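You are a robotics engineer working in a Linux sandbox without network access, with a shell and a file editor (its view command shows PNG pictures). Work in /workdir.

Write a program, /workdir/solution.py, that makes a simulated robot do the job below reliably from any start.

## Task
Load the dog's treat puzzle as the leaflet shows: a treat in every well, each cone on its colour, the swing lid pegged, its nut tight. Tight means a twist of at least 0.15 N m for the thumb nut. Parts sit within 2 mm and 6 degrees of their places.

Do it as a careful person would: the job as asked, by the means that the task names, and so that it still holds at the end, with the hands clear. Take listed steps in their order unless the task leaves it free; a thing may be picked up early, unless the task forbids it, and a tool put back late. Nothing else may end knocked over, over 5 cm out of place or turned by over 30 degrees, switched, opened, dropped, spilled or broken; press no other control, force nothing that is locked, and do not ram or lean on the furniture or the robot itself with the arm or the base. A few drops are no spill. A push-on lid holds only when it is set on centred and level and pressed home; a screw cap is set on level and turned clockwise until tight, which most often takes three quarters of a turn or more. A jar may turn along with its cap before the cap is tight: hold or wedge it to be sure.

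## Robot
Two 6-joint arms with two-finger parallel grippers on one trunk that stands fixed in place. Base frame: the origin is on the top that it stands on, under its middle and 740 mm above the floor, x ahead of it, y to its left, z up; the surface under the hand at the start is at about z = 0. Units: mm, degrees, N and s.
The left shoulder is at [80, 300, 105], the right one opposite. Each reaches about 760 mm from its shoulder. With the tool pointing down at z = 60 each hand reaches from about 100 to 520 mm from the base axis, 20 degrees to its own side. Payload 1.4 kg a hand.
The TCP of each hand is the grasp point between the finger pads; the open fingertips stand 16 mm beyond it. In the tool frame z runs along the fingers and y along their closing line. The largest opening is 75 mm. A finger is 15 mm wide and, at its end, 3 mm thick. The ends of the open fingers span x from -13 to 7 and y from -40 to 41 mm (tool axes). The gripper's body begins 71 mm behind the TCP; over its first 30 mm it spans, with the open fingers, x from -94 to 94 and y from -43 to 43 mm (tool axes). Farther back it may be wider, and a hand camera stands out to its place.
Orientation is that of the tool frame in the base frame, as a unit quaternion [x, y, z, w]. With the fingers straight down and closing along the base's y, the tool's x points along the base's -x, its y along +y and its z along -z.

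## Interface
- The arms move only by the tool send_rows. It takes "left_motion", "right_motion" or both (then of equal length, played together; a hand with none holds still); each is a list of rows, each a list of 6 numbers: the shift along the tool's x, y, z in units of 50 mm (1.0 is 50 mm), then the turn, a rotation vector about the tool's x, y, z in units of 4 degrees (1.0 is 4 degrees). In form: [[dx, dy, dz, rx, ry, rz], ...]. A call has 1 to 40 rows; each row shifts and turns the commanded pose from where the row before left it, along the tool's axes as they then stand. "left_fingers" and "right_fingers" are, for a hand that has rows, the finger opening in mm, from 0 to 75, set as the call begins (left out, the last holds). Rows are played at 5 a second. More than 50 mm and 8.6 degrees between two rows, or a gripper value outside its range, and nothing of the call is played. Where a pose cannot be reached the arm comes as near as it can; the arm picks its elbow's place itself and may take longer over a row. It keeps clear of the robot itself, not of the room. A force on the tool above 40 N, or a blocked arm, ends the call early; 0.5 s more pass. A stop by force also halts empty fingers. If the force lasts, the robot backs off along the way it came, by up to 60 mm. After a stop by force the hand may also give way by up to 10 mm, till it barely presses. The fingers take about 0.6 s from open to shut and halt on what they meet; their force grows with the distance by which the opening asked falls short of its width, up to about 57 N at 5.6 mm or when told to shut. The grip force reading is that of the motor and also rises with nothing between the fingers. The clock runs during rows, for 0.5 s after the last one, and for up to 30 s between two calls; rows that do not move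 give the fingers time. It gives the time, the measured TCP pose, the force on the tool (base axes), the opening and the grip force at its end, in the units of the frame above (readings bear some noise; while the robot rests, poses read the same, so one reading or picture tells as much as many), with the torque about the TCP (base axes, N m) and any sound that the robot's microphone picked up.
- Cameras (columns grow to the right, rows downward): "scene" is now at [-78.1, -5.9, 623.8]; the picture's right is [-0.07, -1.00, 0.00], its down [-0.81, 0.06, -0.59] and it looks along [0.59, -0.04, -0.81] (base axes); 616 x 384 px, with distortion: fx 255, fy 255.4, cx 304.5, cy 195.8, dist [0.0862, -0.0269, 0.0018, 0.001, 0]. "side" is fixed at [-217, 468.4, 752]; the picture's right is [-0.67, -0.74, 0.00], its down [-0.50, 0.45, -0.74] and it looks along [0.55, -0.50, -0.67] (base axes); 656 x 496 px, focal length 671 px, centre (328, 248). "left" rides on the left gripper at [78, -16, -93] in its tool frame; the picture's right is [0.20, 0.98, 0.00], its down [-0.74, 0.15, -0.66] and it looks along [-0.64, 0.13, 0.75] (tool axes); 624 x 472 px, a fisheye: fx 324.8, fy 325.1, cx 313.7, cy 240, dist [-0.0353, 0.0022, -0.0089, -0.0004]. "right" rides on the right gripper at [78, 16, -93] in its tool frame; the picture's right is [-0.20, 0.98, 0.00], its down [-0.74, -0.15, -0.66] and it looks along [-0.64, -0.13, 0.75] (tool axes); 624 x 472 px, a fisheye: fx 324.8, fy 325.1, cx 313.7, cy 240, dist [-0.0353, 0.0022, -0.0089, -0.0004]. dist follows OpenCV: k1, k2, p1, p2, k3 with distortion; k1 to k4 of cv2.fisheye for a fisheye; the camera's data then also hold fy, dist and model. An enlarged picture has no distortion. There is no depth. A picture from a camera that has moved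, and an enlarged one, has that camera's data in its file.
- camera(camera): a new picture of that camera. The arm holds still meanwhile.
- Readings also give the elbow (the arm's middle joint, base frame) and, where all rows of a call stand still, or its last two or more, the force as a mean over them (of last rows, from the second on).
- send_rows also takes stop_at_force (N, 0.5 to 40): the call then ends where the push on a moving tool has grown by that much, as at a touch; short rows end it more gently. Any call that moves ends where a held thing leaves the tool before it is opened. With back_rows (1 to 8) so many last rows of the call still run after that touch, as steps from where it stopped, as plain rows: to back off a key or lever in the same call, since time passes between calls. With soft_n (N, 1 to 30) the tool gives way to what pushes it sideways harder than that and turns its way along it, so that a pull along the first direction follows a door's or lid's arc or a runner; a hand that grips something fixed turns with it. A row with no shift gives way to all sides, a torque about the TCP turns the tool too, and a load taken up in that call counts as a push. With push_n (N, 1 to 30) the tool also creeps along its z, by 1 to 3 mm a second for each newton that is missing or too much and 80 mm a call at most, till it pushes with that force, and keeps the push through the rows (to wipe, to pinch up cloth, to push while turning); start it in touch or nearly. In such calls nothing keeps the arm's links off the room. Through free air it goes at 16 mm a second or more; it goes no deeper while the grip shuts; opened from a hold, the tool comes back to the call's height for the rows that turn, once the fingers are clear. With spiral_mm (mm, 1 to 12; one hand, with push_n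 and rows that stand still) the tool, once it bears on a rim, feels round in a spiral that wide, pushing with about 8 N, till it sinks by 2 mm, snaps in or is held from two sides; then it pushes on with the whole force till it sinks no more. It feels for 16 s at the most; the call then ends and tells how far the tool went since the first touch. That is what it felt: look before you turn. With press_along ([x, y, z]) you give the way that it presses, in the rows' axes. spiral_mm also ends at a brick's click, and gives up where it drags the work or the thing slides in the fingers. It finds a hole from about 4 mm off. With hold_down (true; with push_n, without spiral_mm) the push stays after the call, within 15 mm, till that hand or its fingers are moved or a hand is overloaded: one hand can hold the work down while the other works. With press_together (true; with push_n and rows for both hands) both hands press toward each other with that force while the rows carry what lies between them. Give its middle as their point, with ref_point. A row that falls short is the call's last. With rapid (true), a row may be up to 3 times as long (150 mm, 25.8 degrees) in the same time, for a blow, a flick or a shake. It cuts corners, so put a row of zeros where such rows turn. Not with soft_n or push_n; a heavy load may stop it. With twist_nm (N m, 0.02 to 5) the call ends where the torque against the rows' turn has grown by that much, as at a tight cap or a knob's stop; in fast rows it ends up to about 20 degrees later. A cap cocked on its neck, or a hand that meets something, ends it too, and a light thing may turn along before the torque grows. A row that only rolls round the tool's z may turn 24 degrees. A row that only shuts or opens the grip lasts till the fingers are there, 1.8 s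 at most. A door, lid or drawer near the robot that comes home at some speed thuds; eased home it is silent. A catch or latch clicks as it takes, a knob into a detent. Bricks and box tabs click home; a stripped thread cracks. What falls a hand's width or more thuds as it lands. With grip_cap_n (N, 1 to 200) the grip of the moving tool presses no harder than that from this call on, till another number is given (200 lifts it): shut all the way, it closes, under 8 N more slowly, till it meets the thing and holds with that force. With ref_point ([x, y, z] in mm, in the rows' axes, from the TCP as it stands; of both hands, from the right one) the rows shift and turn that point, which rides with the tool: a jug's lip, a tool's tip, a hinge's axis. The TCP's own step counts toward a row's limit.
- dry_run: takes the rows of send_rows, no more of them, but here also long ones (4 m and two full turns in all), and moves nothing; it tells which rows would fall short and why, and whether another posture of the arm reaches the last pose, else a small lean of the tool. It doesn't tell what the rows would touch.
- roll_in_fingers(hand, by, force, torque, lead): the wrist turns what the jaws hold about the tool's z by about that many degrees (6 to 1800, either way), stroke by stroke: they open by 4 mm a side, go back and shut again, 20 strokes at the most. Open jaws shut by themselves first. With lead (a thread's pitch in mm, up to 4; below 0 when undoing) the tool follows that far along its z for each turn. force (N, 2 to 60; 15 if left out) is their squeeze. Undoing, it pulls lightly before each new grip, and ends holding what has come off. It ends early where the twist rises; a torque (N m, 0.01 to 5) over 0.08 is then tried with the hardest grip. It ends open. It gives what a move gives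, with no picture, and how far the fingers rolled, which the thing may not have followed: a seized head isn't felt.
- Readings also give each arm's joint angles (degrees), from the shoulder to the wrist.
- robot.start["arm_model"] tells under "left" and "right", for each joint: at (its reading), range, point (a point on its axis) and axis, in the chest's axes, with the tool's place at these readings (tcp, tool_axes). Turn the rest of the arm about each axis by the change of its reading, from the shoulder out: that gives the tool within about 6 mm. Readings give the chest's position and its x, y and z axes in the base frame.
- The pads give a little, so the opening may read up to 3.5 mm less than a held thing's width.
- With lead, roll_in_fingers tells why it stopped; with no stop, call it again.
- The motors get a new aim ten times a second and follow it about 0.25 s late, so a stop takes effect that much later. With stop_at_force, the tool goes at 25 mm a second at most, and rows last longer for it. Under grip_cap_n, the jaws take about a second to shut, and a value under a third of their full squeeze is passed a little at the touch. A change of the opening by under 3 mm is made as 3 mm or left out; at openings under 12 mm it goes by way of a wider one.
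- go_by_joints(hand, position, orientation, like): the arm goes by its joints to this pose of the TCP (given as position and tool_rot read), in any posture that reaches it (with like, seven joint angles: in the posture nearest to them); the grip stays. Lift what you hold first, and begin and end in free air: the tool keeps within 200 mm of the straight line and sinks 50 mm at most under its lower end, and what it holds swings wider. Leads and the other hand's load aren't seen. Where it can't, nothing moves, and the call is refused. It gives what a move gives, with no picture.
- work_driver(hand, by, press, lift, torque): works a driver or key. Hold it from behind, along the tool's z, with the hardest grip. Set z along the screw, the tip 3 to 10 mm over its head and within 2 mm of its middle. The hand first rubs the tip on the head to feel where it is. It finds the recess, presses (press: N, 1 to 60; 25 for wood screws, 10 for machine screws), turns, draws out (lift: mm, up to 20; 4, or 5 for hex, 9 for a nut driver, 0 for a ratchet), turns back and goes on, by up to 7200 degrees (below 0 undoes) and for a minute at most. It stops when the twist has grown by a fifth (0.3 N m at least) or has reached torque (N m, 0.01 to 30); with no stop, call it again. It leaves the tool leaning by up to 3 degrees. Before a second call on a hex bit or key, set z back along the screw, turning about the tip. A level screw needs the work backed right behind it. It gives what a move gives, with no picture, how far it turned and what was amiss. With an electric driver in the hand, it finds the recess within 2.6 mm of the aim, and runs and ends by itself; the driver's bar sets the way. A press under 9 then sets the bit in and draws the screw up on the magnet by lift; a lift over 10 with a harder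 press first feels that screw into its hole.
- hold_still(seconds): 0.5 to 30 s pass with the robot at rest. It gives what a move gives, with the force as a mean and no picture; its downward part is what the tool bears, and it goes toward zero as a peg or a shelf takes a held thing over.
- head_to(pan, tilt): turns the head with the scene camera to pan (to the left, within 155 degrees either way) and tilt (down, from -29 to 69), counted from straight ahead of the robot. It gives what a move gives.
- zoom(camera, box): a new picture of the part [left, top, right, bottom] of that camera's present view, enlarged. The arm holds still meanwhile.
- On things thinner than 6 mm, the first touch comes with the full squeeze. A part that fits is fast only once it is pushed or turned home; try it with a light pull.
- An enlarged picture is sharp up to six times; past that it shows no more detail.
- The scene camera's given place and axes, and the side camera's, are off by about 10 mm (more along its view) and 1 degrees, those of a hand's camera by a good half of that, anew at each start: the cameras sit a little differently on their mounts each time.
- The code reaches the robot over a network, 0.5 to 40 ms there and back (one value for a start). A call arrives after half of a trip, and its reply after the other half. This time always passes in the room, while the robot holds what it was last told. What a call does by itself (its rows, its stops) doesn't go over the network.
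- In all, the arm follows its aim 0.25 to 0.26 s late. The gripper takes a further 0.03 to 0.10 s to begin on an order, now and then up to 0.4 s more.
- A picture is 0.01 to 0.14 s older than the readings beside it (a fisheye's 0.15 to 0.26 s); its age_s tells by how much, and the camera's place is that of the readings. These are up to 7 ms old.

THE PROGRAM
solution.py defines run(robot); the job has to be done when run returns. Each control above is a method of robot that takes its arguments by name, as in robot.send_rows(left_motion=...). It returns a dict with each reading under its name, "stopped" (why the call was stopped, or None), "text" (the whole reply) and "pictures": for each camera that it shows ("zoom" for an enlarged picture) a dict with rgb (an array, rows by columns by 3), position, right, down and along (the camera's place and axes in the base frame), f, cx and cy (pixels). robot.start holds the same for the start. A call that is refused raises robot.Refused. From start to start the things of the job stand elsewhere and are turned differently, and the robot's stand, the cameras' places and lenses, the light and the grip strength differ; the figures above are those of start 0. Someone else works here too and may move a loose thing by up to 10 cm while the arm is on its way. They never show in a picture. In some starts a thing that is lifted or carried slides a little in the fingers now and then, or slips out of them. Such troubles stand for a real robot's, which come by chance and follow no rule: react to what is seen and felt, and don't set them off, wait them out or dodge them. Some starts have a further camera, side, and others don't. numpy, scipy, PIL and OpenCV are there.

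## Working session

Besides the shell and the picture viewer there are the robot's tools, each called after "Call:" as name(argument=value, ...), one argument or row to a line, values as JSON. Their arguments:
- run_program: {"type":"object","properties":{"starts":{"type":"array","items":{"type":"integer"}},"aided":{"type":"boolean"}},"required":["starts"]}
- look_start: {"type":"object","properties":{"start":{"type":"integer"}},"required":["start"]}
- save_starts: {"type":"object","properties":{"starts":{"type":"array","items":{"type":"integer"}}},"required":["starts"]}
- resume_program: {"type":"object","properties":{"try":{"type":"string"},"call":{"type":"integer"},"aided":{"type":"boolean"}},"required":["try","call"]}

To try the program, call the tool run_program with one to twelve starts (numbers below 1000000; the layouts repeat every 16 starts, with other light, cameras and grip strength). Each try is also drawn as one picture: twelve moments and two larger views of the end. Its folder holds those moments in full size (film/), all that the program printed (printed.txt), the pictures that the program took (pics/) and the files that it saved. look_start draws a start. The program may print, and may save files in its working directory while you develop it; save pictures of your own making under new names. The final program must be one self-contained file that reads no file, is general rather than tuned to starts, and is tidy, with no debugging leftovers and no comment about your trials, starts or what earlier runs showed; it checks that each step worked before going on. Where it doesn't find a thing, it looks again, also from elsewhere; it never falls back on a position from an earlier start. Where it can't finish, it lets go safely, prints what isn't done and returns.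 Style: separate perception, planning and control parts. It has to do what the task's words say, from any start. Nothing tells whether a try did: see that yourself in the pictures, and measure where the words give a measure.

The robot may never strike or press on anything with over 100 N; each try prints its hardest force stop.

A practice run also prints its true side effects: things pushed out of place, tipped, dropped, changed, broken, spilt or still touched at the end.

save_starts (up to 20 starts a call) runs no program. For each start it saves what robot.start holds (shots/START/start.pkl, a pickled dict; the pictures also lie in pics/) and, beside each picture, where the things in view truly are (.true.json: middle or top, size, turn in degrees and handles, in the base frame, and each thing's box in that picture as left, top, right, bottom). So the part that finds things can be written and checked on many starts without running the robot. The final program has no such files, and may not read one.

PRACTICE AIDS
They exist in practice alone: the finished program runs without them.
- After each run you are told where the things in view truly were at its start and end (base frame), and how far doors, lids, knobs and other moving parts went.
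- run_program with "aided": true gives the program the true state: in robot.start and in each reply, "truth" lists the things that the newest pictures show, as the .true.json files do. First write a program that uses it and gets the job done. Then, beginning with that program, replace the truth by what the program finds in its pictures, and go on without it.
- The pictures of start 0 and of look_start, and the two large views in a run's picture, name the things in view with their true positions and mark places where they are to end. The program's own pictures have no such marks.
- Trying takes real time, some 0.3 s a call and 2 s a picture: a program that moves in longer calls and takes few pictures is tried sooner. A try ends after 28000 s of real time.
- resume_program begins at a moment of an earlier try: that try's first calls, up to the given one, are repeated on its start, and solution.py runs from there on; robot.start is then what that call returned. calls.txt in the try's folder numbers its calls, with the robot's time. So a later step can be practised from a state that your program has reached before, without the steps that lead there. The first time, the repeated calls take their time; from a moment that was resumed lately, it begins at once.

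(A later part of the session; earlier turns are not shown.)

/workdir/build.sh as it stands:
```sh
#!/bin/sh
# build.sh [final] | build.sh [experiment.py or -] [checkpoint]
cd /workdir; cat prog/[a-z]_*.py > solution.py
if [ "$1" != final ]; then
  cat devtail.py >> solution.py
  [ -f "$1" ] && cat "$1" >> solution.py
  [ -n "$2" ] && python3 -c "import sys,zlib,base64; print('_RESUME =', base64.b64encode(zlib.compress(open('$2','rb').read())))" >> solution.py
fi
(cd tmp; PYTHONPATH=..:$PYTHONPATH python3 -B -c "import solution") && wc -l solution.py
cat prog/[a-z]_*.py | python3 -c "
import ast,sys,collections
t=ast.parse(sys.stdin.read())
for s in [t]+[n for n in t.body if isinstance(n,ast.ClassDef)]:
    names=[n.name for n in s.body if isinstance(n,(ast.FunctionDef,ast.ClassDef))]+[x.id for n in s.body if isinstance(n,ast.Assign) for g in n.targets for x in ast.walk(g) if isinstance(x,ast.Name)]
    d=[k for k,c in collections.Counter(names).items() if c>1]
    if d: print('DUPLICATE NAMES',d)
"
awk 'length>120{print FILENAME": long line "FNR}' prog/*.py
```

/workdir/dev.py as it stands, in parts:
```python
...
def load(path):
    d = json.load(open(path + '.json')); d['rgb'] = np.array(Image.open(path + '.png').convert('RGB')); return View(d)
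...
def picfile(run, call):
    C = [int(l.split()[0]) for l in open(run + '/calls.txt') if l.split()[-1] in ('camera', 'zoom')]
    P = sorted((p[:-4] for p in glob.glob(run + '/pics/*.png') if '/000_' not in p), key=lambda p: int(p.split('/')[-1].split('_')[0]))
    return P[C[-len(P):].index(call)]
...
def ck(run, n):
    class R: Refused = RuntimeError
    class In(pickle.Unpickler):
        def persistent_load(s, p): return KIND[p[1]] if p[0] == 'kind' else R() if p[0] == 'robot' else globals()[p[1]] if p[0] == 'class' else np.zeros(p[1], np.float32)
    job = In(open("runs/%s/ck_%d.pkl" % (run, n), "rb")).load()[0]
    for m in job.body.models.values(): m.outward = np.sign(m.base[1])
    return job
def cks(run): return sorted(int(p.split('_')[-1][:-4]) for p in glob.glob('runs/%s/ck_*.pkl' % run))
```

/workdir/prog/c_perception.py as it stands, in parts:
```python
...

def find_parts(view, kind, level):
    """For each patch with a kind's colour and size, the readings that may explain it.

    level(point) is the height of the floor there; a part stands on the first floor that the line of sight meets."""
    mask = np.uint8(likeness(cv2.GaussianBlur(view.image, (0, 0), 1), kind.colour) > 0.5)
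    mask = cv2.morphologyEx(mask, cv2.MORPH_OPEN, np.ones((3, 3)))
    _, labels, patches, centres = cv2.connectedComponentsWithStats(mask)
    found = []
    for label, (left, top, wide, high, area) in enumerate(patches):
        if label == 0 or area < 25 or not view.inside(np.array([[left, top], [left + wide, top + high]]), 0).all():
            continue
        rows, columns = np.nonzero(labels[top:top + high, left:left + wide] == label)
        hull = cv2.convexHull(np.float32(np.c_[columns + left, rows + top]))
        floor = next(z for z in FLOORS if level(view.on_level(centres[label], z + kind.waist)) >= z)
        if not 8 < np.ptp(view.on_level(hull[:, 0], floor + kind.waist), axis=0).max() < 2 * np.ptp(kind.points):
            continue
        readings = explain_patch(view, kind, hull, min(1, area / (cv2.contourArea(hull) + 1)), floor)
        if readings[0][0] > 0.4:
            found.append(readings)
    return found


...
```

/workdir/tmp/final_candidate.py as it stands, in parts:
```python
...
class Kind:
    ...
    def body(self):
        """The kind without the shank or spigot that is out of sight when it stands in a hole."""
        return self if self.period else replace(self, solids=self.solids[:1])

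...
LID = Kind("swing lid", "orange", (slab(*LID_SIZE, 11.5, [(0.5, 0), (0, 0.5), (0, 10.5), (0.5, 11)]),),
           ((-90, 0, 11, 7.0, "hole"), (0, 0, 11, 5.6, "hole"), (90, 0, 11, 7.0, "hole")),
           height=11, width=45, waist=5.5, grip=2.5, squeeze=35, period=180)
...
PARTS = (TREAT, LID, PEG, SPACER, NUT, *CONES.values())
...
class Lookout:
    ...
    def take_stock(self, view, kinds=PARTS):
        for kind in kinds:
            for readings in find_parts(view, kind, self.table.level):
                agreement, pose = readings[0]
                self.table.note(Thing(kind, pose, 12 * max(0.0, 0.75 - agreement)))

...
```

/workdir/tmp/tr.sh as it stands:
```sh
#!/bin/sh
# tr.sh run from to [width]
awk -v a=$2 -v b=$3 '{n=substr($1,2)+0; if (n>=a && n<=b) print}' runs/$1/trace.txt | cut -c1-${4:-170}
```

```bash
cd /workdir && sh tmp/tr.sh 061_start113 70 170 190; grep -c . runs/061_start113/trace.txt
```

```text
[76 907s] survey thumb nut(227,-212|0.0) spacer(434,109|1.6) red cone(340,364|0.0) yellow cone(434,390|0.0) green cone(416,303|0.0)
[78 916s] locate_board q=0.94/296/1 [-0.3  0.3 -0.  -0.  -0.1  0. ]
[79 916s] locate_placed spacer NONE q=0.07/12/1 
[79 916s] inspect False
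[79 916s] plan_move ==== left spacer from [419.   88.9  43. ] to (0.0, 36.0) cost 7.3
[122 986s] search thumb nut(227,-212|0.0) spacer(419,89|1.6) red cone(340,364|0.0) yellow cone(434,390|0.0) green cone(416,303|0.0) spacer(434,108|1.5) thumb nut(265,633|3.0) thumb nut(133,6
[122 986s] plan_move ==== left spacer from [419.   88.9  43. ] to (0.0, 36.0) cost 7.3
[126 999s] locate_resting spacer q=0.85/154/8 [-1.8  0.9 -0.4 -0.  -0.   0. ] at [429.6 108.4  42.6] lean 0
[130 1006s] settle [ 0.   0.1  0.6  0.1 -0.2  0.3] trim [ 0.  -0.2  0.1 -0.1  0.2  0.1]
[131 1006s] locate_resting spacer q=0.83/150/2 [ 0.8  0.8  1.  -0.  -0.1  0. ] at [430.4 109.3  43.7] lean 0
[133 1009s] lower left 2.1 [-0.3  0.5]
[134 1011s] grip width 30.8 hold [ 1.3  0.  21.1] tilt 5 q [26. 36. 69. 70. 95. 38.]
[140 1020s] locate_held spacer q=0.96/119/2 [-1.8 -0.3 -2.8  0.2 -0.3 -0. ]
[141 1020s] locate_board q=0.94/481/1 [-0.5 -0.8  0.7 -0.1  0.  -0.2]
[145 1029s] settle [ 1.   0.2 -0.5 -0.1  0.1  0. ] trim [ 0.  -0.6  0.6 -0.3  0.  -0.1]
[146 1029s] locate_held spacer q=0.93/115/1 [ 0.   0.1  0.1 -0.   0.   0. ]
[147 1029s] locate_board q=0.94/463/1 [ 1.2  1.3  0.4 -0.1  0.   0.2]
[151 1042s] settle [-0.7  0.4 -1.7  0.2  0.1 -0.1] trim [-0.  -0.4  0.1  0.   0.  -0.1]
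[152 1042s] locate_held spacer q=0.95/118/1 [ 0.1  0.2  0.1 -0.   0.1  0. ]
[153 1042s] locate_board q=0.95/466/1 [-0.2 -0.5  0.6 -0.1  0.  -0. ]
[155 1049s] settle [-0.3 -0.2 -0.8  0.  -0.1 -0.1] trim [ 0.1 -0.3  0.3 -0.2  0.  -0.1]
[156 1049s] locate_held spacer q=0.94/118/1 [ 0.1 -0.1 -0.1 -0.   0.   0. ]
[157 1049s] locate_board q=0.95/467/1 [-0.3 -0.4  0.5 -0.1  0.  -0.1]
[162 1055s] lower left 1.0 [-0.2 -0.3]
[166 1059s] locate_board q=0.93/471/1 [-0.3 -0.   0.6 -0.1  0.  -0. ]
[167 1059s] locate_placed spacer q=0.81/147/1 [ 0.1 -0.5  0.1  0.  -0.  -0. ]
[167 1059s] inspect True
49
```

View /workdir/runs/061_start113/film.png

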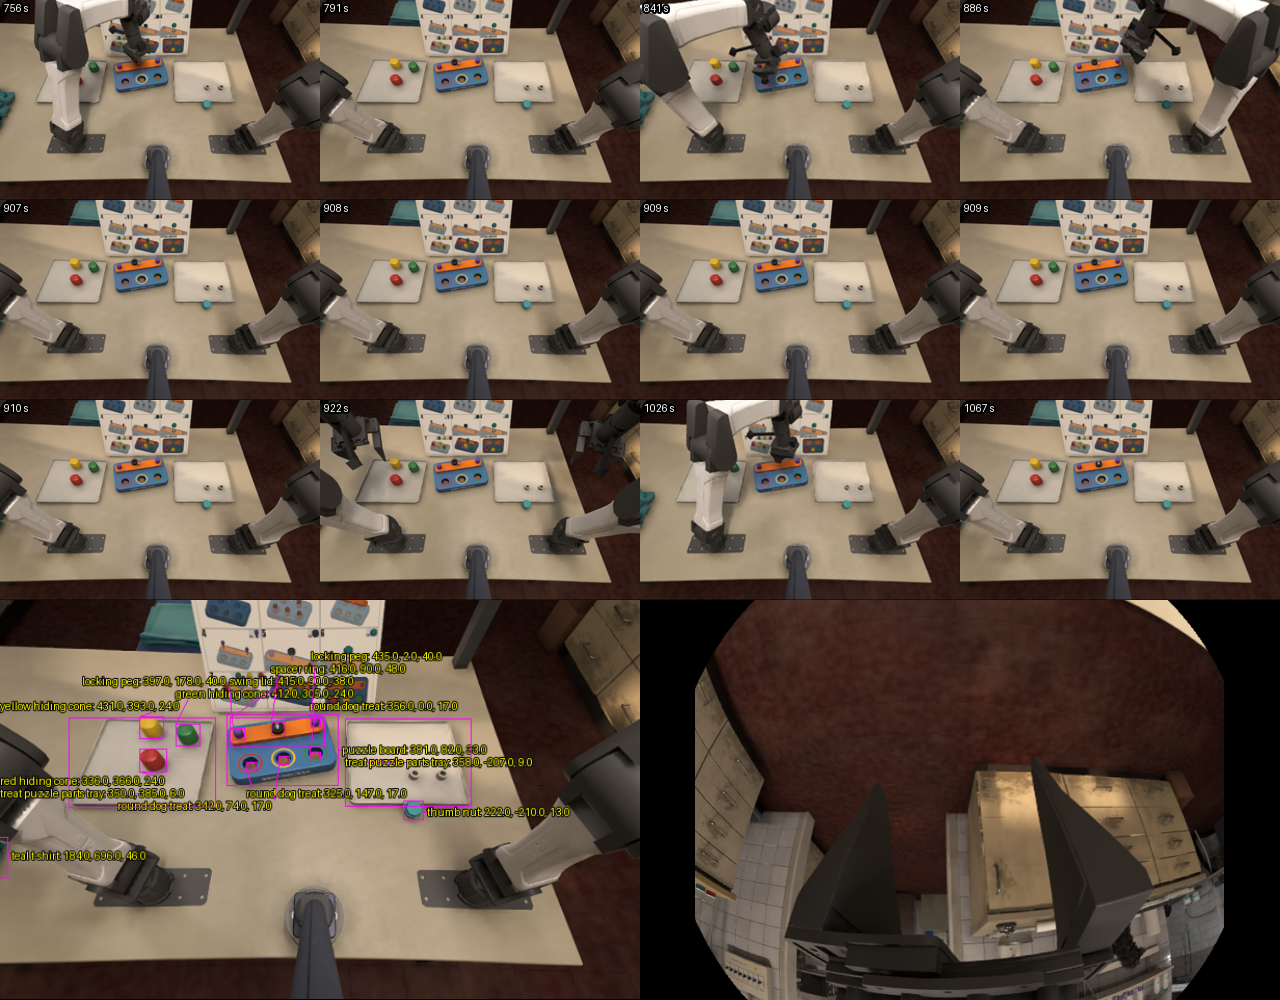

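```bash
cd /workdir && export PYTHONPATH=.:$PYTHONPATH; cat > tmp/t78.py <<'EOF'
exec(open('dev.py').read())
import copy
src=open('prog_v9/c_perception.py').read(); a=src.index('def find_parts('); exec(src[a:src.index('\n\n\n',a)].replace('def find_parts','def old_parts'))
new_parts=find_parts; n=0
for run in sorted(glob.glob('runs/056_*')):
    name=run[5:]; C=cks(name); calls=[l.split() for l in open(run+'/calls.txt')]
    pics=[int(l[0]) for l in calls if l[-1] in ('camera','zoom')]
    # surveys: a scene picture followed by six zooms
    for c in pics:
        if all(c+k in pics for k in range(7)) and picfile(run,c).endswith('scene') and all(picfile(run,c+k).endswith('zoom') for k in range(1,7)):
            job=ck(name,min([k for k in C if k>=c] or [C[-1]])); maps=[]
            for f in (old_parts,new_parts):
                find_parts=f; job.table.loose=[]
                for k in range(7):
                    v=load(picfile(run,c+k)); v.pose=job.body.head_error@v.pose; job.lookout.take_stock(v,PARTS if k else [LID])
                maps.append({'%s(%.0f,%.0f,%.0f|%.1f)'%(t.kind.name,*t.middle,t.doubt) for t in job.table.loose})
            n+=1
            if maps[0]!=maps[1]: print(name,c,'old',maps[0]-maps[1],'new',maps[1]-maps[0])
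print(n)
EOF
time python3 tmp/t78.py; ./build.sh final; diff tmp/final_candidate.py solution.py; cat tmp/smoke.py | head -20
```

```text
21
2030 solution.py
199c199,200
< SPACER = Kind("spacer", "black", (lathed([(16, 0), (16, 10)]),), height=10, width=32, waist=5, grip=2.5, rests=(0, 90))
---
> SPACER = Kind("spacer", "black", (lathed([(16, 0), (16, 10)]),), ((0, 0, 10, 5.6, "hole"), (0, 0, 10, -16, "flank")),
>               height=10, width=32, waist=5, grip=2.5, rests=(0, 90))
207a209
> FLOORS = (BOARD_TOP + LID.height, BOARD_TOP, TRAY_FLOOR, 0.0)   # on which a part may lie, the highest first
409c411,414
<     """The same for an edge from a hole or a printed ring out to a top of the colour."""
---
>     """The same for an edge from a hole, a flank or a printed ring to a top of the colour."""
>     if colour == "black":
>         steep = norm(slope(rows))
>         return steep, steep / (rows.mean(2) + 40) / 0.09, ramp(np.ptp(ahead(rows, 3), axis=2), 30, 18)
472c477
<               for *where, feature in kind.circles]
---
>               for *where, feature in kind.circles if apply(inv(pose), view.eye)[2] > where[2]]
639c644
<     level(point) is the height of the floor there."""
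---
>     level(point) is the height of the floor there; a part stands on the first floor that the line of sight meets."""
649c654
<         floor = level(view.on_level(centres[label], kind.waist))
---
>         floor = next(z for z in FLOORS if level(view.on_level(centres[label], z + kind.waist)) >= z)
1692c1697
<         guesses = [(0.6, thing.pose)]
---
>         guesses, within = [(0.6, thing.pose)], max(22, kind.width - 3)
1694c1699
<             if apart(Thing(kind, readings[0][1]).middle, thing.middle) < 22:
---
>             if apart(Thing(kind, readings[0][1]).middle, thing.middle) < within:
1699c1704
<         self._update(thing, locate_resting(view, kind, guesses, arm.hidden(view)), 25)
---
>         self._update(thing, locate_resting(view, kind, guesses, arm.hidden(view)), within + 3)
1719,1720c1724,1728
<         expected = arm.pose @ arm.hold
<         pose = locate_held(view, kind, expected, arm.pose @ shift(0, 0, FINGERTIP - BITE), arm.hidden(view, load=False))
---
>         expected, hidden = arm.pose @ arm.hold, arm.hidden(view, load=False)
>         if kind is PEG:     # a dark hole just beyond its tip would pass for more of the shank
>             hidden |= view.cover([apply(self.table.board @ shift(*xy, LID.height), lathed([(9.5, 0)]))
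>                                   for xy in PEG_HOLES])
>         pose = locate_held(view, kind, expected, arm.pose @ shift(0, 0, FINGERTIP - BITE), hidden)
from dev import *
run='046_start107'
job=ck(run,cks(run)[0]); job.table.snags=[]
v=load('runs/%s/pics/000_scene'%run); b=search_board(v,BOARD_BOX); print(b[:3,3], len(search_furniture(v,TABLE_BOX,b)))
for k in PARTS: print(k.name,len(find_parts(v,k,job.table.level)),end='; ')
m=plan_move(job.body.models,job.table,job.steps[0]); arm=job.body.arms[m.side]
tools,cost=ways_to_take(arm.model,job.table,m.thing); i=next(by_promise(tools,cost)); print(i,cost[i])
job.table.snags.append(m.thing.pose@tools[i]); tools,cost=ways_to_take(arm.model,job.table,m.thing); j=next(by_promise(tools,cost)); print(j,cost[j],cost[i])
print(arm.hidden(load(sorted(glob.glob('runs/%s/pics/*_left.png'%run))[0][:-4])).shape)
real	0m27.723s
user	0m28.211s
sys	0m1.474s
```

```bash
cd /workdir && PYTHONPATH=.:$PYTHONPATH python3 tmp/smoke.py && md5sum solution.py && cp solution.py tmp/final_candidate2.py
```

```text
[267.5  -5.   32. ] 2
treat 1; swing lid 1; peg 2; spacer 3; thumb nut 1; red cone 3; yellow cone 1; green cone 2; (np.int64(0), np.int64(36), np.int64(21)) 0.05273749901788148
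(np.int64(0), np.int64(36), np.int64(17)) 0.1370400331059048 8.052737499017882
(472, 624)
01af6eed9f9344711ff419d9da6b9fcf  solution.py
```

Call:
run_program(
  starts=[129,114,100,101,110,99,122,124,111,167,153,157],
)

```text
start 129: the program ran to its end; ended at 1224 s after 728 calls; force stops 0; side effects: none; picture: runs/062_start129/film.png
truly, at the start (base frame, mm): puzzle board middle [381.0, 82.0, 33.0], turned -78.0 degrees; round dog treat middle [322.0, 294.0, 12.0], turned -38.0 degrees; round dog treat middle [151.0, 400.0, 8.0], turned 131.0 degrees; round dog treat middle [273.0, 345.0, 12.0], turned 125.0 degrees; round dog treat middle [279.0, 498.0, 12.0], turned 88.0 degrees; round dog treat middle [352.0, 487.0, 12.0], turned 90.0 degrees; red hiding cone middle [336.0, 366.0, 24.0], turned 128.0 degrees; yellow hiding cone middle [431.0, 393.0, 24.0], turned 112.0 degrees; green hiding cone middle [412.0, 305.0, 24.0], turned -90.0 degrees; swing lid middle [418.0, -207.0, 10.0], turned -90.0 degrees; spacer ring middle [348.0, -127.0, 9.0], turned -90.0 degrees; locking peg middle [313.0, -226.0, 25.0], turned -90.0 degrees; locking peg middle [313.0, -288.0, 25.0], turned -90.0 degrees; thumb nut middle [222.0, -210.0, 13.0], turned -130.0 degrees; treat puzzle parts tray middle [350.0, 385.0, 6.0], turned -90.0 degrees; treat puzzle parts tray middle [358.0, -207.0, 9.0], turned -90.0 degrees
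truly, at the end (base frame, mm): puzzle board middle [381.0, 82.0, 33.0], turned -78.0 degrees; round dog treat middle [342.0, 73.0, 17.0], turned -33.0 degrees; round dog treat middle [427.0, 44.0, 17.0], turned -103.0 degrees; round dog treat middle [325.0, 146.0, 17.0], turned 82.0 degrees; round dog treat middle [358.0, -1.0, 17.0], turned 35.0 degrees; round dog treat middle [406.0, 137.0, 17.0], turned -52.0 degrees; red hiding cone middle [327.0, 147.0, 45.0], turned 85.0 degrees; yellow hiding cone middle [342.0, 73.0, 45.0], turned 102.0 degrees; green hiding cone middle [359.0, 1.0, 45.0], turned -48.0 degrees; swing lid middle [416.0, 89.0, 38.0], turned -78.0 degrees; spacer ring middle [417.0, 90.0, 48.0], turned 77.0 degrees; locking peg middle [398.0, 177.0, 40.0], turned -79.0 degrees; locking peg middle [436.0, 2.0, 40.0], turned -17.0 degrees; thumb nut middle [417.0, 90.0, 63.0], turned 96.0 degrees; teal t-shirt middle [184.0, 696.0, 46.0], its own corners (two of the hem, then the upper outer ends) [[141.0, 598.0, 2.0], [160.0, 630.0, 1.0], [224.0, 600.0, 30.0], [209.0, 600.0, 4.0]], the middle of its top edge [205.0, 755.0, 79.0], 13% lying open; treat puzzle parts tray middle [350.0, 385.0, 6.0], turned -90.0 degrees
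Looking again: the thumb nut is not where it was seen.
The puzzle is loaded.

start 114: the program ran to its end; ended at 1227 s after 717 calls; force stops 0; side effects: none; picture: runs/062_start114/film.png
truly, at the start (base frame, mm): puzzle board middle [366.0, -10.0, 33.0], turned 101.0 degrees; round dog treat middle [441.0, 381.0, 12.0], turned -88.0 degrees; round dog treat middle [220.0, 348.0, 8.0], turned -95.0 degrees; round dog treat middle [254.0, 173.0, 12.0], turned -127.0 degrees; round dog treat middle [290.0, 239.0, 12.0], turned -58.0 degrees; round dog treat middle [433.0, 182.0, 12.0], turned 166.0 degrees; red hiding cone middle [346.0, 377.0, 24.0], turned -17.0 degrees; yellow hiding cone middle [402.0, 277.0, 24.0], turned 112.0 degrees; green hiding cone middle [365.0, 179.0, 24.0], turned -33.0 degrees; swing lid middle [408.0, -311.0, 10.0], turned -90.0 degrees; spacer ring middle [338.0, -230.0, 9.0], turned -90.0 degrees; locking peg middle [302.0, -330.0, 25.0], turned -90.0 degrees; locking peg middle [302.0, -392.0, 25.0], turned -90.0 degrees; thumb nut middle [153.0, -168.0, 11.0], turned -159.0 degrees; treat puzzle parts tray middle [351.0, 279.0, 6.0], turned -92.0 degrees; treat puzzle parts tray middle [348.0, -310.0, 9.0], turned -90.0 degrees
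truly, at the end (base frame, mm): puzzle board middle [365.0, -10.0, 33.0], turned 101.0 degrees; round dog treat middle [339.0, -65.0, 17.0], turned -113.0 degrees; round dog treat middle [419.0, -76.0, 17.0], turned -9.0 degrees; round dog treat middle [405.0, -2.0, 17.0], turned 164.0 degrees; round dog treat middle [321.0, 30.0, 17.0], turned -91.0 degrees; round dog treat middle [390.0, 71.0, 17.0], turned 143.0 degrees; red hiding cone middle [420.0, -76.0, 45.0], turned -106.0 degrees; yellow hiding cone middle [404.0, -2.0, 45.0], turned -27.0 degrees; green hiding cone middle [390.0, 71.0, 45.0], turned -27.0 degrees; swing lid middle [330.0, -16.0, 38.0], turned 101.0 degrees; spacer ring middle [331.0, -17.0, 48.0], turned -121.0 degrees; locking peg middle [348.0, -106.0, 40.0], turned -44.0 degrees; locking peg middle [312.0, 71.0, 40.0], turned -111.0 degrees; thumb nut middle [330.0, -17.0, 63.0], turned -127.0 degrees; teal t-shirt middle [184.0, 596.0, 46.0], its own corners (two of the hem, then the upper outer ends) [[141.0, 498.0, 2.0], [160.0, 530.0, 1.0], [224.0, 500.0, 30.0], [209.0, 500.0, 4.0]], the middle of its top edge [205.0, 655.0, 79.0], 13% lying open; treat puzzle parts tray middle [348.0, -310.0, 9.0], turned -90.0 degrees
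Looking again: the left arm was stopped: stopped in row 4 (left hand): the held thing left the tool; the commanded pose is now the measured one.
The puzzle is loaded.

start 100: the program ran to its end; ended at 1008 s after 622 calls; force stops 0; side effects: none; picture: runs/062_start100/film.png
truly, at the start (base frame, mm): puzzle board middle [295.0, -14.0, 33.0], turned 70.0 degrees; round dog treat middle [356.0, 380.0, 12.0], turned -156.0 degrees; round dog treat middle [109.0, 181.0, 8.0], turned -32.0 degrees; round dog treat middle [214.0, 352.0, 8.0], turned -99.0 degrees; round dog treat middle [397.0, 179.0, 12.0], turned 108.0 degrees; round dog treat middle [358.0, 283.0, 12.0], turned -87.0 degrees; red hiding cone middle [449.0, 394.0, 25.0], turned 92.0 degrees; yellow hiding cone middle [428.0, 272.0, 24.0], turned 57.0 degrees; green hiding cone middle [293.0, 195.0, 24.0], turned 27.0 degrees; swing lid middle [399.0, -316.0, 10.0], turned -94.0 degrees; spacer ring middle [334.0, -232.0, 9.0], turned -94.0 degrees; locking peg middle [293.0, -330.0, 25.0], turned -94.0 degrees; locking peg middle [289.0, -392.0, 25.0], turned -94.0 degrees; thumb nut middle [194.0, -296.0, 11.0], turned -65.0 degrees; treat puzzle parts tray middle [350.0, 285.0, 6.0], turned -90.0 degrees; treat puzzle parts tray middle [339.0, -313.0, 9.0], turned -94.0 degrees
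truly, at the end (base frame, mm): puzzle board middle [295.0, -14.0, 33.0], turned 69.0 degrees; round dog treat middle [244.0, -47.0, 17.0], turned 170.0 degrees; round dog treat middle [278.0, 43.0, 17.0], turned -55.0 degrees; round dog treat middle [306.0, -99.0, 17.0], turned -28.0 degrees; round dog treat middle [332.0, -28.0, 17.0], turned 156.0 degrees; round dog treat middle [358.0, 43.0, 17.0], turned -152.0 degrees; red hiding cone middle [306.0, -98.0, 45.0], turned 80.0 degrees; yellow hiding cone middle [332.0, -29.0, 45.0], turned 53.0 degrees; green hiding cone middle [359.0, 42.0, 45.0], turned -39.0 degrees; swing lid middle [262.0, -2.0, 38.0], turned -111.0 degrees; spacer ring middle [261.0, -1.0, 48.0], turned -94.0 degrees; locking peg middle [293.0, 83.0, 40.0], turned -132.0 degrees; locking peg middle [229.0, -86.0, 40.0], turned -20.0 degrees; thumb nut middle [261.0, -2.0, 63.0], turned 19.0 degrees; teal t-shirt middle [184.0, 596.0, 46.0], its own corners (two of the hem, then the upper outer ends) [[141.0, 498.0, 2.0], [160.0, 530.0, 1.0], [224.0, 500.0, 30.0], [209.0, 500.0, 4.0]], the middle of its top edge [205.0, 655.0, 79.0], 13% lying open; treat puzzle parts tray middle [339.0, -313.0, 9.0], turned -94.0 degrees
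The puzzle is loaded.

start 101: the program ran to its end; ended at 1013 s after 627 calls; force stops 0; side effects: none; picture: runs/062_start101/film.png
truly, at the start (base frame, mm): puzzle board middle [281.0, -54.0, 33.0], turned -175.0 degrees; round dog treat middle [417.0, 345.0, 12.0], turned 96.0 degrees; round dog treat middle [202.0, 86.0, 8.0], turned -40.0 degrees; round dog treat middle [107.0, 99.0, 8.0], turned -34.0 degrees; round dog treat middle [315.0, 133.0, 12.0], turned 162.0 degrees; round dog treat middle [348.0, 213.0, 12.0], turned 70.0 degrees; red hiding cone middle [363.0, 332.0, 24.0], turned -10.0 degrees; yellow hiding cone middle [441.0, 255.0, 24.0], turned 44.0 degrees; green hiding cone middle [392.0, 126.0, 24.0], turned -63.0 degrees; swing lid middle [402.0, -351.0, 10.0], turned -93.0 degrees; spacer ring middle [336.0, -268.0, 9.0], turned -93.0 degrees; locking peg middle [296.0, -366.0, 25.0], turned -93.0 degrees; locking peg middle [293.0, -428.0, 25.0], turned -93.0 degrees; thumb nut middle [279.0, -244.0, 15.0], turned 163.0 degrees; treat puzzle parts tray middle [350.0, 235.0, 6.0], turned -90.0 degrees; treat puzzle parts tray middle [342.0, -348.0, 9.0], turned -93.0 degrees
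truly, at the end (base frame, mm): puzzle board middle [281.0, -55.0, 33.0], turned -174.0 degrees; round dog treat middle [332.0, -86.0, 17.0], turned 57.0 degrees; round dog treat middle [202.0, -22.0, 17.0], turned -53.0 degrees; round dog treat middle [277.0, -14.0, 17.0], turned -27.0 degrees; round dog treat middle [237.0, -96.0, 17.0], turned -121.0 degrees; round dog treat middle [352.0, -8.0, 17.0], turned -28.0 degrees; red hiding cone middle [352.0, -7.0, 45.0], turned 153.0 degrees; yellow hiding cone middle [277.0, -15.0, 45.0], turned -19.0 degrees; green hiding cone middle [203.0, -22.0, 45.0], turned -57.0 degrees; swing lid middle [285.0, -91.0, 38.0], turned 6.0 degrees; spacer ring middle [285.0, -91.0, 48.0], turned -41.0 degrees; locking peg middle [195.0, -99.0, 40.0], turned -25.0 degrees; locking peg middle [375.0, -81.0, 40.0], turned 6.0 degrees; thumb nut middle [285.0, -90.0, 63.0], turned 91.0 degrees; teal t-shirt middle [184.0, 546.0, 46.0], its own corners (two of the hem, then the upper outer ends) [[141.0, 448.0, 2.0], [160.0, 480.0, 1.0], [224.0, 450.0, 30.0], [209.0, 450.0, 4.0]], the middle of its top edge [205.0, 605.0, 79.0], 13% lying open; treat puzzle parts tray middle [342.0, -348.0, 9.0], turned -93.0 degrees
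The puzzle is loaded.

start 110: the program ran to its end; ended at 1147 s after 691 calls; force stops 0; side effects: none; picture: runs/062_start110/film.png
truly, at the start (base frame, mm): puzzle board middle [349.0, 41.0, 33.0], turned 107.0 degrees; round dog treat middle [323.0, 234.0, 12.0], turned 33.0 degrees; round dog treat middle [149.0, 408.0, 8.0], turned -62.0 degrees; round dog treat middle [258.0, 399.0, 12.0], turned 116.0 degrees; round dog treat middle [337.0, 346.0, 12.0], turned 139.0 degrees; round dog treat middle [323.0, 390.0, 12.0], turned 177.0 degrees; red hiding cone middle [400.0, 405.0, 24.0], turned 114.0 degrees; yellow hiding cone middle [362.0, 288.0, 24.0], turned -4.0 degrees; green hiding cone middle [437.0, 268.0, 24.0], turned 101.0 degrees; swing lid middle [410.0, -255.0, 10.0], turned -90.0 degrees; spacer ring middle [340.0, -175.0, 9.0], turned -90.0 degrees; locking peg middle [305.0, -275.0, 25.0], turned -90.0 degrees; locking peg middle [305.0, -337.0, 25.0], turned -90.0 degrees; thumb nut middle [274.0, -148.0, 15.0], turned 102.0 degrees; treat puzzle parts tray middle [350.0, 335.0, 6.0], turned -90.0 degrees; treat puzzle parts tray middle [350.0, -255.0, 9.0], turned -90.0 degrees
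truly, at the end (base frame, mm): puzzle board middle [349.0, 41.0, 33.0], turned 107.0 degrees; round dog treat middle [328.0, -15.0, 17.0], turned 78.0 degrees; round dog treat middle [410.0, -19.0, 17.0], turned 46.0 degrees; round dog treat middle [387.0, 54.0, 17.0], turned 100.0 degrees; round dog treat middle [364.0, 124.0, 17.0], turned 101.0 degrees; round dog treat middle [300.0, 76.0, 17.0], turned 118.0 degrees; red hiding cone middle [410.0, -19.0, 45.0], turned -61.0 degrees; yellow hiding cone middle [387.0, 52.0, 45.0], turned 23.0 degrees; green hiding cone middle [365.0, 124.0, 45.0], turned 74.0 degrees; swing lid middle [314.0, 31.0, 38.0], turned -73.0 degrees; spacer ring middle [314.0, 31.0, 48.0], turned -51.0 degrees; locking peg middle [288.0, 116.0, 40.0], turned -57.0 degrees; locking peg middle [341.0, -55.0, 40.0], turned 24.0 degrees; thumb nut middle [314.0, 30.0, 63.0], turned 60.0 degrees; teal t-shirt middle [184.0, 646.0, 46.0], its own corners (two of the hem, then the upper outer ends) [[141.0, 548.0, 2.0], [160.0, 580.0, 1.0], [224.0, 550.0, 30.0], [209.0, 550.0, 4.0]], the middle of its top edge [205.0, 705.0, 79.0], 13% lying open; treat puzzle parts tray middle [350.0, 335.0, 6.0], turned -90.0 degrees
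The puzzle is loaded.

start 99: the program ran to its end; ended at 1160 s after 694 calls; force stops 0; side effects: none; picture: runs/062_start99/film.png
truly, at the start (base frame, mm): puzzle board middle [370.0, 92.0, 33.0], turned -90.0 degrees; round dog treat middle [314.0, 455.0, 12.0], turned 101.0 degrees; round dog treat middle [175.0, 371.0, 8.0], turned 159.0 degrees; round dog treat middle [215.0, 431.0, 8.0], turned 146.0 degrees; round dog treat middle [318.0, 394.0, 12.0], turned 158.0 degrees; round dog treat middle [344.0, 327.0, 12.0], turned 167.0 degrees; red hiding cone middle [389.0, 493.0, 24.0], turned 4.0 degrees; yellow hiding cone middle [395.0, 423.0, 24.0], turned -128.0 degrees; green hiding cone middle [445.0, 290.0, 24.0], turned -13.0 degrees; swing lid middle [414.0, -181.0, 10.0], turned -89.0 degrees; spacer ring middle [343.0, -103.0, 9.0], turned -89.0 degrees; locking peg middle [310.0, -203.0, 25.0], turned -89.0 degrees; locking peg middle [311.0, -265.0, 25.0], turned -89.0 degrees; thumb nut middle [202.0, -60.0, 11.0], turned -51.0 degrees; treat puzzle parts tray middle [354.0, -182.0, 9.0], turned -89.0 degrees; teal t-shirt middle [184.0, 696.0, 46.0], its own corners (two of the hem, then the upper outer ends) [[141.0, 598.0, 2.0], [160.0, 630.0, 1.0], [224.0, 600.0, 30.0], [209.0, 600.0, 4.0]], the middle of its top edge [205.0, 755.0, 79.0], 13% lying open
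truly, at the end (base frame, mm): puzzle board middle [370.0, 92.0, 33.0], turned -90.0 degrees; round dog treat middle [330.0, 92.0, 17.0], turned 53.0 degrees; round dog treat middle [406.0, 44.0, 17.0], turned -61.0 degrees; round dog treat middle [329.0, 167.0, 17.0], turned 117.0 degrees; round dog treat middle [330.0, 18.0, 17.0], turned 145.0 degrees; round dog treat middle [405.0, 140.0, 17.0], turned 75.0 degrees; red hiding cone middle [330.0, 167.0, 45.0], turned -55.0 degrees; yellow hiding cone middle [330.0, 92.0, 45.0], turned -155.0 degrees; green hiding cone middle [330.0, 17.0, 45.0], turned -14.0 degrees; swing lid middle [406.0, 93.0, 38.0], turned -90.0 degrees; spacer ring middle [406.0, 93.0, 48.0], turned -42.0 degrees; locking peg middle [406.0, 182.0, 40.0], turned -91.0 degrees; locking peg middle [406.0, 3.0, 40.0], turned -42.0 degrees; thumb nut middle [406.0, 93.0, 63.0], turned -137.0 degrees; teal t-shirt middle [184.0, 696.0, 46.0], its own corners (two of the hem, then the upper outer ends) [[141.0, 598.0, 2.0], [160.0, 630.0, 1.0], [224.0, 600.0, 30.0], [209.0, 600.0, 4.0]], the middle of its top edge [205.0, 755.0, 79.0], 13% lying open; treat puzzle parts tray middle [350.0, 385.0, 6.0], turned -90.0 degrees
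Looking again: the treat is not where it was seen.
The puzzle is loaded.

start 122: the program ran to its end; ended at 1063 s after 637 calls; force stops 0; side effects: none; picture: runs/062_start122/film.png
truly, at the start (base frame, mm): puzzle board middle [354.0, 47.0, 33.0], turned -172.0 degrees; round dog treat middle [259.0, 490.0, 12.0], turned -156.0 degrees; round dog treat middle [182.0, 404.0, 8.0], turned -118.0 degrees; round dog treat middle [265.0, 394.0, 12.0], turned -117.0 degrees; round dog treat middle [306.0, 471.0, 12.0], turned 50.0 degrees; round dog treat middle [485.0, 416.0, 8.0], turned -56.0 degrees; red hiding cone middle [445.0, 483.0, 24.0], turned -173.0 degrees; yellow hiding cone middle [342.0, 290.0, 24.0], turned -19.0 degrees; green hiding cone middle [428.0, 277.0, 24.0], turned 64.0 degrees; swing lid middle [421.0, -210.0, 10.0], turned -95.0 degrees; spacer ring middle [359.0, -124.0, 9.0], turned -95.0 degrees; locking peg middle [315.0, -220.0, 25.0], turned -95.0 degrees; locking peg middle [310.0, -282.0, 25.0], turned -95.0 degrees; thumb nut middle [117.0, -120.0, 11.0], turned -165.0 degrees; treat puzzle parts tray middle [362.0, -205.0, 9.0], turned -95.0 degrees; teal t-shirt middle [184.0, 696.0, 46.0], its own corners (two of the hem, then the upper outer ends) [[141.0, 598.0, 2.0], [160.0, 630.0, 1.0], [224.0, 600.0, 30.0], [209.0, 600.0, 4.0]], the middle of its top edge [205.0, 755.0, 79.0], 13% lying open
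truly, at the end (base frame, mm): puzzle board middle [354.0, 46.0, 33.0], turned -172.0 degrees; round dog treat middle [423.0, 96.0, 17.0], turned -4.0 degrees; round dog treat middle [274.0, 76.0, 17.0], turned 132.0 degrees; round dog treat middle [311.0, 3.0, 17.0], turned -129.0 degrees; round dog treat middle [348.0, 86.0, 17.0], turned -52.0 degrees; round dog treat middle [406.0, 16.0, 17.0], turned -20.0 degrees; red hiding cone middle [423.0, 95.0, 45.0], turned -30.0 degrees; yellow hiding cone middle [348.0, 86.0, 45.0], turned -45.0 degrees; green hiding cone middle [274.0, 75.0, 45.0], turned 27.0 degrees; swing lid middle [358.0, 10.0, 38.0], turned -172.0 degrees; spacer ring middle [358.0, 11.0, 48.0], turned 25.0 degrees; locking peg middle [447.0, 23.0, 40.0], turned 1.0 degrees; locking peg middle [269.0, -1.0, 40.0], turned -12.0 degrees; thumb nut middle [358.0, 10.0, 63.0], turned -130.0 degrees; teal t-shirt middle [184.0, 696.0, 46.0], its own corners (two of the hem, then the upper outer ends) [[141.0, 598.0, 2.0], [160.0, 630.0, 1.0], [224.0, 600.0, 30.0], [209.0, 600.0, 4.0]], the middle of its top edge [205.0, 755.0, 79.0], 13% lying open; treat puzzle parts tray middle [350.0, 385.0, 6.0], turned -90.0 degrees
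The puzzle is loaded.

start 124: the program ran to its end; ended at 1211 s after 727 calls; force stops 0; side effects: none; picture: runs/062_start124/film.png
truly, at the start (base frame, mm): puzzle board middle [357.0, 187.0, 33.0], turned 68.0 degrees; round dog treat middle [268.0, 593.0, 12.0], turned 22.0 degrees; round dog treat middle [94.0, 488.0, 8.0], turned 155.0 degrees; round dog treat middle [255.0, 383.0, 12.0], turned 45.0 degrees; round dog treat middle [330.0, 569.0, 12.0], turned 139.0 degrees; round dog treat middle [335.0, 485.0, 12.0], turned -167.0 degrees; red hiding cone middle [407.0, 568.0, 24.0], turned -89.0 degrees; yellow hiding cone middle [318.0, 400.0, 24.0], turned -19.0 degrees; green hiding cone middle [394.0, 394.0, 24.0], turned -99.0 degrees; swing lid middle [410.0, -105.0, 10.0], turned -90.0 degrees; spacer ring middle [340.0, -25.0, 9.0], turned -90.0 degrees; locking peg middle [305.0, -125.0, 25.0], turned -90.0 degrees; locking peg middle [305.0, -187.0, 25.0], turned -90.0 degrees; thumb nut middle [253.0, -73.0, 15.0], turned 13.0 degrees; treat puzzle parts tray middle [347.0, 486.0, 6.0], turned -89.0 degrees; treat puzzle parts tray middle [350.0, -105.0, 9.0], turned -90.0 degrees
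truly, at the end (base frame, mm): puzzle board middle [358.0, 187.0, 33.0], turned 69.0 degrees; round dog treat middle [306.0, 155.0, 17.0], turned 45.0 degrees; round dog treat middle [340.0, 244.0, 17.0], turned -9.0 degrees; round dog treat middle [420.0, 242.0, 17.0], turned 83.0 degrees; round dog treat middle [393.0, 174.0, 17.0], turned 138.0 degrees; red hiding cone middle [368.0, 102.0, 45.0], turned -26.0 degrees; yellow hiding cone middle [395.0, 172.0, 45.0], turned -74.0 degrees; green hiding cone middle [422.0, 243.0, 45.0], turned -174.0 degrees; swing lid middle [324.0, 200.0, 38.0], turned -111.0 degrees; spacer ring middle [325.0, 199.0, 48.0], turned 10.0 degrees; locking peg middle [356.0, 283.0, 40.0], turned -32.0 degrees; locking peg middle [292.0, 116.0, 40.0], turned -30.0 degrees; thumb nut middle [324.0, 199.0, 63.0], turned -25.0 degrees; treat puzzle parts tray middle [347.0, 486.0, 6.0], turned -89.0 degrees; teal t-shirt middle [184.0, 796.0, 46.0], its own corners (two of the hem, then the upper outer ends) [[141.0, 698.0, 2.0], [160.0, 730.0, 1.0], [224.0, 700.0, 30.0], [209.0, 700.0, 4.0]], the middle of its top edge [205.0, 855.0, 79.0], 13% lying open
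Looking again: the right arm has no way to bring the peg to its place.
The puzzle is loaded.

start 111: the program ran to its end; ended at 1147 s after 678 calls; force stops 0; side effects: none; picture: runs/062_start111/film.png
truly, at the start (base frame, mm): puzzle board middle [305.0, 11.0, 33.0], turned 93.0 degrees; round dog treat middle [353.0, 340.0, 12.0], turned -176.0 degrees; round dog treat middle [126.0, 350.0, 8.0], turned 57.0 degrees; round dog treat middle [133.0, 249.0, 8.0], turned 159.0 degrees; round dog treat middle [339.0, 395.0, 12.0], turned 65.0 degrees; round dog treat middle [365.0, 276.0, 12.0], turned -70.0 degrees; red hiding cone middle [426.0, 387.0, 24.0], turned -81.0 degrees; yellow hiding cone middle [426.0, 301.0, 24.0], turned -110.0 degrees; green hiding cone middle [451.0, 209.0, 24.0], turned 37.0 degrees; swing lid middle [419.0, -296.0, 10.0], turned -89.0 degrees; spacer ring middle [348.0, -217.0, 9.0], turned -89.0 degrees; locking peg middle [314.0, -318.0, 25.0], turned -89.0 degrees; locking peg middle [316.0, -380.0, 25.0], turned -89.0 degrees; thumb nut middle [171.0, -217.0, 11.0], turned 32.0 degrees; treat puzzle parts tray middle [359.0, 285.0, 6.0], turned -88.0 degrees; treat puzzle parts tray middle [359.0, -297.0, 9.0], turned -89.0 degrees
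truly, at the end (base frame, mm): puzzle board middle [304.0, 11.0, 33.0], turned 93.0 degrees; round dog treat middle [266.0, 58.0, 17.0], turned 132.0 degrees; round dog treat middle [347.0, -62.0, 17.0], turned -170.0 degrees; round dog treat middle [271.0, -39.0, 17.0], turned -25.0 degrees; round dog treat middle [341.0, 88.0, 17.0], turned -112.0 degrees; red hiding cone middle [348.0, -62.0, 45.0], turned -85.0 degrees; yellow hiding cone middle [344.0, 13.0, 45.0], turned -93.0 degrees; green hiding cone middle [340.0, 87.0, 45.0], turned -27.0 degrees; swing lid middle [269.0, 9.0, 38.0], turned -88.0 degrees; spacer ring middle [269.0, 9.0, 48.0], turned -93.0 degrees; locking peg middle [265.0, 99.0, 40.0], turned -129.0 degrees; locking peg middle [273.0, -81.0, 40.0], turned -24.0 degrees; thumb nut middle [268.0, 9.0, 63.0], turned -90.0 degrees; teal t-shirt middle [184.0, 596.0, 46.0], its own corners (two of the hem, then the upper outer ends) [[141.0, 498.0, 2.0], [160.0, 530.0, 1.0], [224.0, 500.0, 30.0], [209.0, 500.0, 4.0]], the middle of its top edge [205.0, 655.0, 79.0], 13% lying open; treat puzzle parts tray middle [359.0, -297.0, 9.0], turned -89.0 degrees; treat puzzle parts tray middle [359.0, 285.0, 6.0], turned -88.0 degrees
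The puzzle is loaded.

start 167: the program ran to its end; ended at 1091 s after 652 calls; force stops 0; side effects: none; picture: runs/062_start167/film.png
truly, at the start (base frame, mm): puzzle board middle [297.0, -55.0, 33.0], turned 7.0 degrees; round dog treat middle [275.0, 365.0, 12.0], turned -90.0 degrees; round dog treat middle [272.0, 142.0, 8.0], turned -140.0 degrees; round dog treat middle [224.0, 141.0, 8.0], turned -61.0 degrees; round dog treat middle [320.0, 179.0, 12.0], turned -55.0 degrees; round dog treat middle [453.0, 351.0, 12.0], turned -57.0 degrees; red hiding cone middle [334.0, 351.0, 24.0], turned 140.0 degrees; yellow hiding cone middle [432.0, 282.0, 24.0], turned 76.0 degrees; green hiding cone middle [446.0, 189.0, 24.0], turned -129.0 degrees; swing lid middle [410.0, -305.0, 10.0], turned -90.0 degrees; spacer ring middle [340.0, -225.0, 9.0], turned -90.0 degrees; locking peg middle [305.0, -325.0, 25.0], turned -90.0 degrees; locking peg middle [305.0, -387.0, 25.0], turned -90.0 degrees; thumb nut middle [142.0, -218.0, 11.0], turned -105.0 degrees; treat puzzle parts tray middle [350.0, 285.0, 6.0], turned -90.0 degrees; treat puzzle parts tray middle [350.0, -305.0, 9.0], turned -90.0 degrees
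truly, at the end (base frame, mm): puzzle board middle [297.0, -54.0, 33.0], turned 7.0 degrees; round dog treat middle [245.0, -25.0, 17.0], turned -169.0 degrees; round dog treat middle [377.0, -85.0, 17.0], turned -138.0 degrees; round dog treat middle [340.0, -13.0, 17.0], turned -60.0 degrees; round dog treat middle [227.0, -104.0, 17.0], turned 32.0 degrees; round dog treat middle [302.0, -94.0, 17.0], turned -12.0 degrees; red hiding cone middle [228.0, -104.0, 45.0], turned 165.0 degrees; yellow hiding cone middle [303.0, -95.0, 45.0], turned 129.0 degrees; green hiding cone middle [377.0, -85.0, 45.0], turned -97.0 degrees; swing lid middle [293.0, -19.0, 38.0], turned -173.0 degrees; spacer ring middle [293.0, -19.0, 48.0], turned -134.0 degrees; locking peg middle [204.0, -30.0, 40.0], turned -45.0 degrees; locking peg middle [383.0, -7.0, 40.0], turned 85.0 degrees; thumb nut middle [293.0, -19.0, 63.0], turned -132.0 degrees; teal t-shirt middle [184.0, 596.0, 46.0], its own corners (two of the hem, then the upper outer ends) [[141.0, 498.0, 2.0], [160.0, 530.0, 1.0], [224.0, 500.0, 30.0], [209.0, 500.0, 4.0]], the middle of its top edge [205.0, 655.0, 79.0], 13% lying open; treat puzzle parts tray middle [350.0, -305.0, 9.0], turned -90.0 degrees
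The puzzle is loaded.

start 153: the program ran to its end; ended at 1150 s after 689 calls; force stops 0; side effects: none; picture: runs/062_start153/film.png
truly, at the start (base frame, mm): puzzle board middle [264.0, -82.0, 33.0], turned -14.0 degrees; round dog treat middle [303.0, 215.0, 12.0], turned 20.0 degrees; round dog treat middle [119.0, 133.0, 8.0], turned -127.0 degrees; round dog treat middle [208.0, 89.0, 8.0], turned -50.0 degrees; round dog treat middle [306.0, 349.0, 12.0], turned 139.0 degrees; round dog treat middle [278.0, 121.0, 12.0], turned -148.0 degrees; red hiding cone middle [380.0, 306.0, 24.0], turned 62.0 degrees; yellow hiding cone middle [362.0, 235.0, 24.0], turned -90.0 degrees; green hiding cone middle [362.0, 144.0, 24.0], turned -124.0 degrees; swing lid middle [349.0, -359.0, 10.0], turned -93.0 degrees; spacer ring middle [284.0, -275.0, 9.0], turned -93.0 degrees; locking peg middle [243.0, -373.0, 25.0], turned -93.0 degrees; locking peg middle [240.0, -435.0, 25.0], turned -93.0 degrees; thumb nut middle [219.0, -268.0, 15.0], turned -145.0 degrees; treat puzzle parts tray middle [300.0, 235.0, 6.0], turned -90.0 degrees; treat puzzle parts tray middle [290.0, -356.0, 9.0], turned -93.0 degrees
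truly, at the end (base frame, mm): puzzle board middle [264.0, -82.0, 33.0], turned -15.0 degrees; round dog treat middle [319.0, -59.0, 17.0], turned -130.0 degrees; round dog treat middle [226.0, -34.0, 17.0], turned -152.0 degrees; round dog treat middle [180.0, -102.0, 17.0], turned -78.0 degrees; round dog treat middle [326.0, -140.0, 17.0], turned 65.0 degrees; round dog treat middle [253.0, -120.0, 17.0], turned 133.0 degrees; red hiding cone middle [181.0, -101.0, 45.0], turned 89.0 degrees; yellow hiding cone middle [253.0, -120.0, 45.0], turned -30.0 degrees; green hiding cone middle [326.0, -140.0, 45.0], turned -160.0 degrees; swing lid middle [273.0, -47.0, 38.0], turned -15.0 degrees; spacer ring middle [272.0, -47.0, 48.0], turned -149.0 degrees; locking peg middle [360.0, -70.0, 40.0], turned 60.0 degrees; locking peg middle [186.0, -25.0, 40.0], turned -43.0 degrees; thumb nut middle [273.0, -47.0, 63.0], turned -114.0 degrees; teal t-shirt middle [134.0, 546.0, 46.0], its own corners (two of the hem, then the upper outer ends) [[91.0, 448.0, 2.0], [110.0, 480.0, 1.0], [174.0, 450.0, 30.0], [159.0, 450.0, 4.0]], the middle of its top edge [155.0, 605.0, 79.0], 13% lying open; treat puzzle parts tray middle [290.0, -356.0, 9.0], turned -93.0 degrees
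The puzzle is loaded.

start 157: the program ran to its end; ended at 1326 s after 858 calls; force stops 0; side effects: none; picture: runs/062_start157/film.png
truly, at the start (base frame, mm): puzzle board middle [346.0, -93.0, 33.0], turned -17.0 degrees; round dog treat middle [336.0, 176.0, 12.0], turned 2.0 degrees; round dog treat middle [264.0, 134.0, 12.0], turned 77.0 degrees; round dog treat middle [167.0, 89.0, 8.0], turned 18.0 degrees; round dog treat middle [342.0, 235.0, 12.0], turned -159.0 degrees; round dog treat middle [379.0, 142.0, 12.0], turned 136.0 degrees; red hiding cone middle [368.0, 337.0, 24.0], turned -113.0 degrees; yellow hiding cone middle [421.0, 222.0, 24.0], turned -56.0 degrees; green hiding cone middle [438.0, 154.0, 24.0], turned -10.0 degrees; swing lid middle [422.0, -355.0, 10.0], turned -92.0 degrees; spacer ring middle [355.0, -273.0, 9.0], turned -92.0 degrees; locking peg middle [317.0, -372.0, 25.0], turned -92.0 degrees; locking peg middle [315.0, -434.0, 25.0], turned -92.0 degrees; thumb nut middle [147.0, -270.0, 11.0], turned -151.0 degrees; treat puzzle parts tray middle [350.0, 235.0, 6.0], turned -90.0 degrees; treat puzzle parts tray middle [362.0, -353.0, 9.0], turned -92.0 degrees
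truly, at the end (base frame, mm): puzzle board middle [346.0, -93.0, 33.0], turned -17.0 degrees; round dog treat middle [407.0, -153.0, 17.0], turned -53.0 degrees; round dog treat middle [310.0, -44.0, 17.0], turned -5.0 degrees; round dog treat middle [262.0, -111.0, 17.0], turned -17.0 degrees; round dog treat middle [334.0, -132.0, 17.0], turned -85.0 degrees; round dog treat middle [402.0, -72.0, 17.0], turned 99.0 degrees; red hiding cone middle [368.0, 337.0, 24.0], turned -113.0 degrees; yellow hiding cone middle [421.0, 222.0, 24.0], turned -56.0 degrees; green hiding cone middle [438.0, 154.0, 24.0], turned -10.0 degrees; swing lid middle [356.0, -58.0, 38.0], turned -17.0 degrees; spacer ring middle [356.0, -59.0, 48.0], turned -143.0 degrees; locking peg middle [270.0, -33.0, 40.0], turned -62.0 degrees; locking peg middle [442.0, -84.0, 40.0], turned -135.0 degrees; thumb nut middle [359.0, 12.0, 11.0], turned 144.0 degrees; teal t-shirt middle [184.0, 546.0, 46.0], its own corners (two of the hem, then the upper outer ends) [[141.0, 448.0, 2.0], [160.0, 480.0, 1.0], [224.0, 450.0, 30.0], [209.0, 450.0, 4.0]], the middle of its top edge [205.0, 605.0, 79.0], 13% lying open; treat puzzle parts tray middle [362.0, -353.0, 9.0], turned -92.0 degrees
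Looking again: the thumb nut does not go into its place.
Looking again: the thumb nut is not where it was seen.
Looking again: the thumb nut does not sit in its place.
Looking again: the fingers did not close on the thumb nut.
Looking again: the fingers did not close on the thumb nut.
Looking again: the fingers did not close on the thumb nut.
Looking again: the fingers did not close on the thumb nut.
Looking again: the fingers did not close on the thumb nut.
Looking again: the fingers did not close on the thumb nut.
Looking again: the fingers did not close on the thumb nut.
Looking again: the fingers did not close on the thumb nut.
Giving up: the fingers did not close on the thumb nut.
Not done: thumb nut not tight, red cone not in its place, yellow cone not in its place, green cone not in its place.
```

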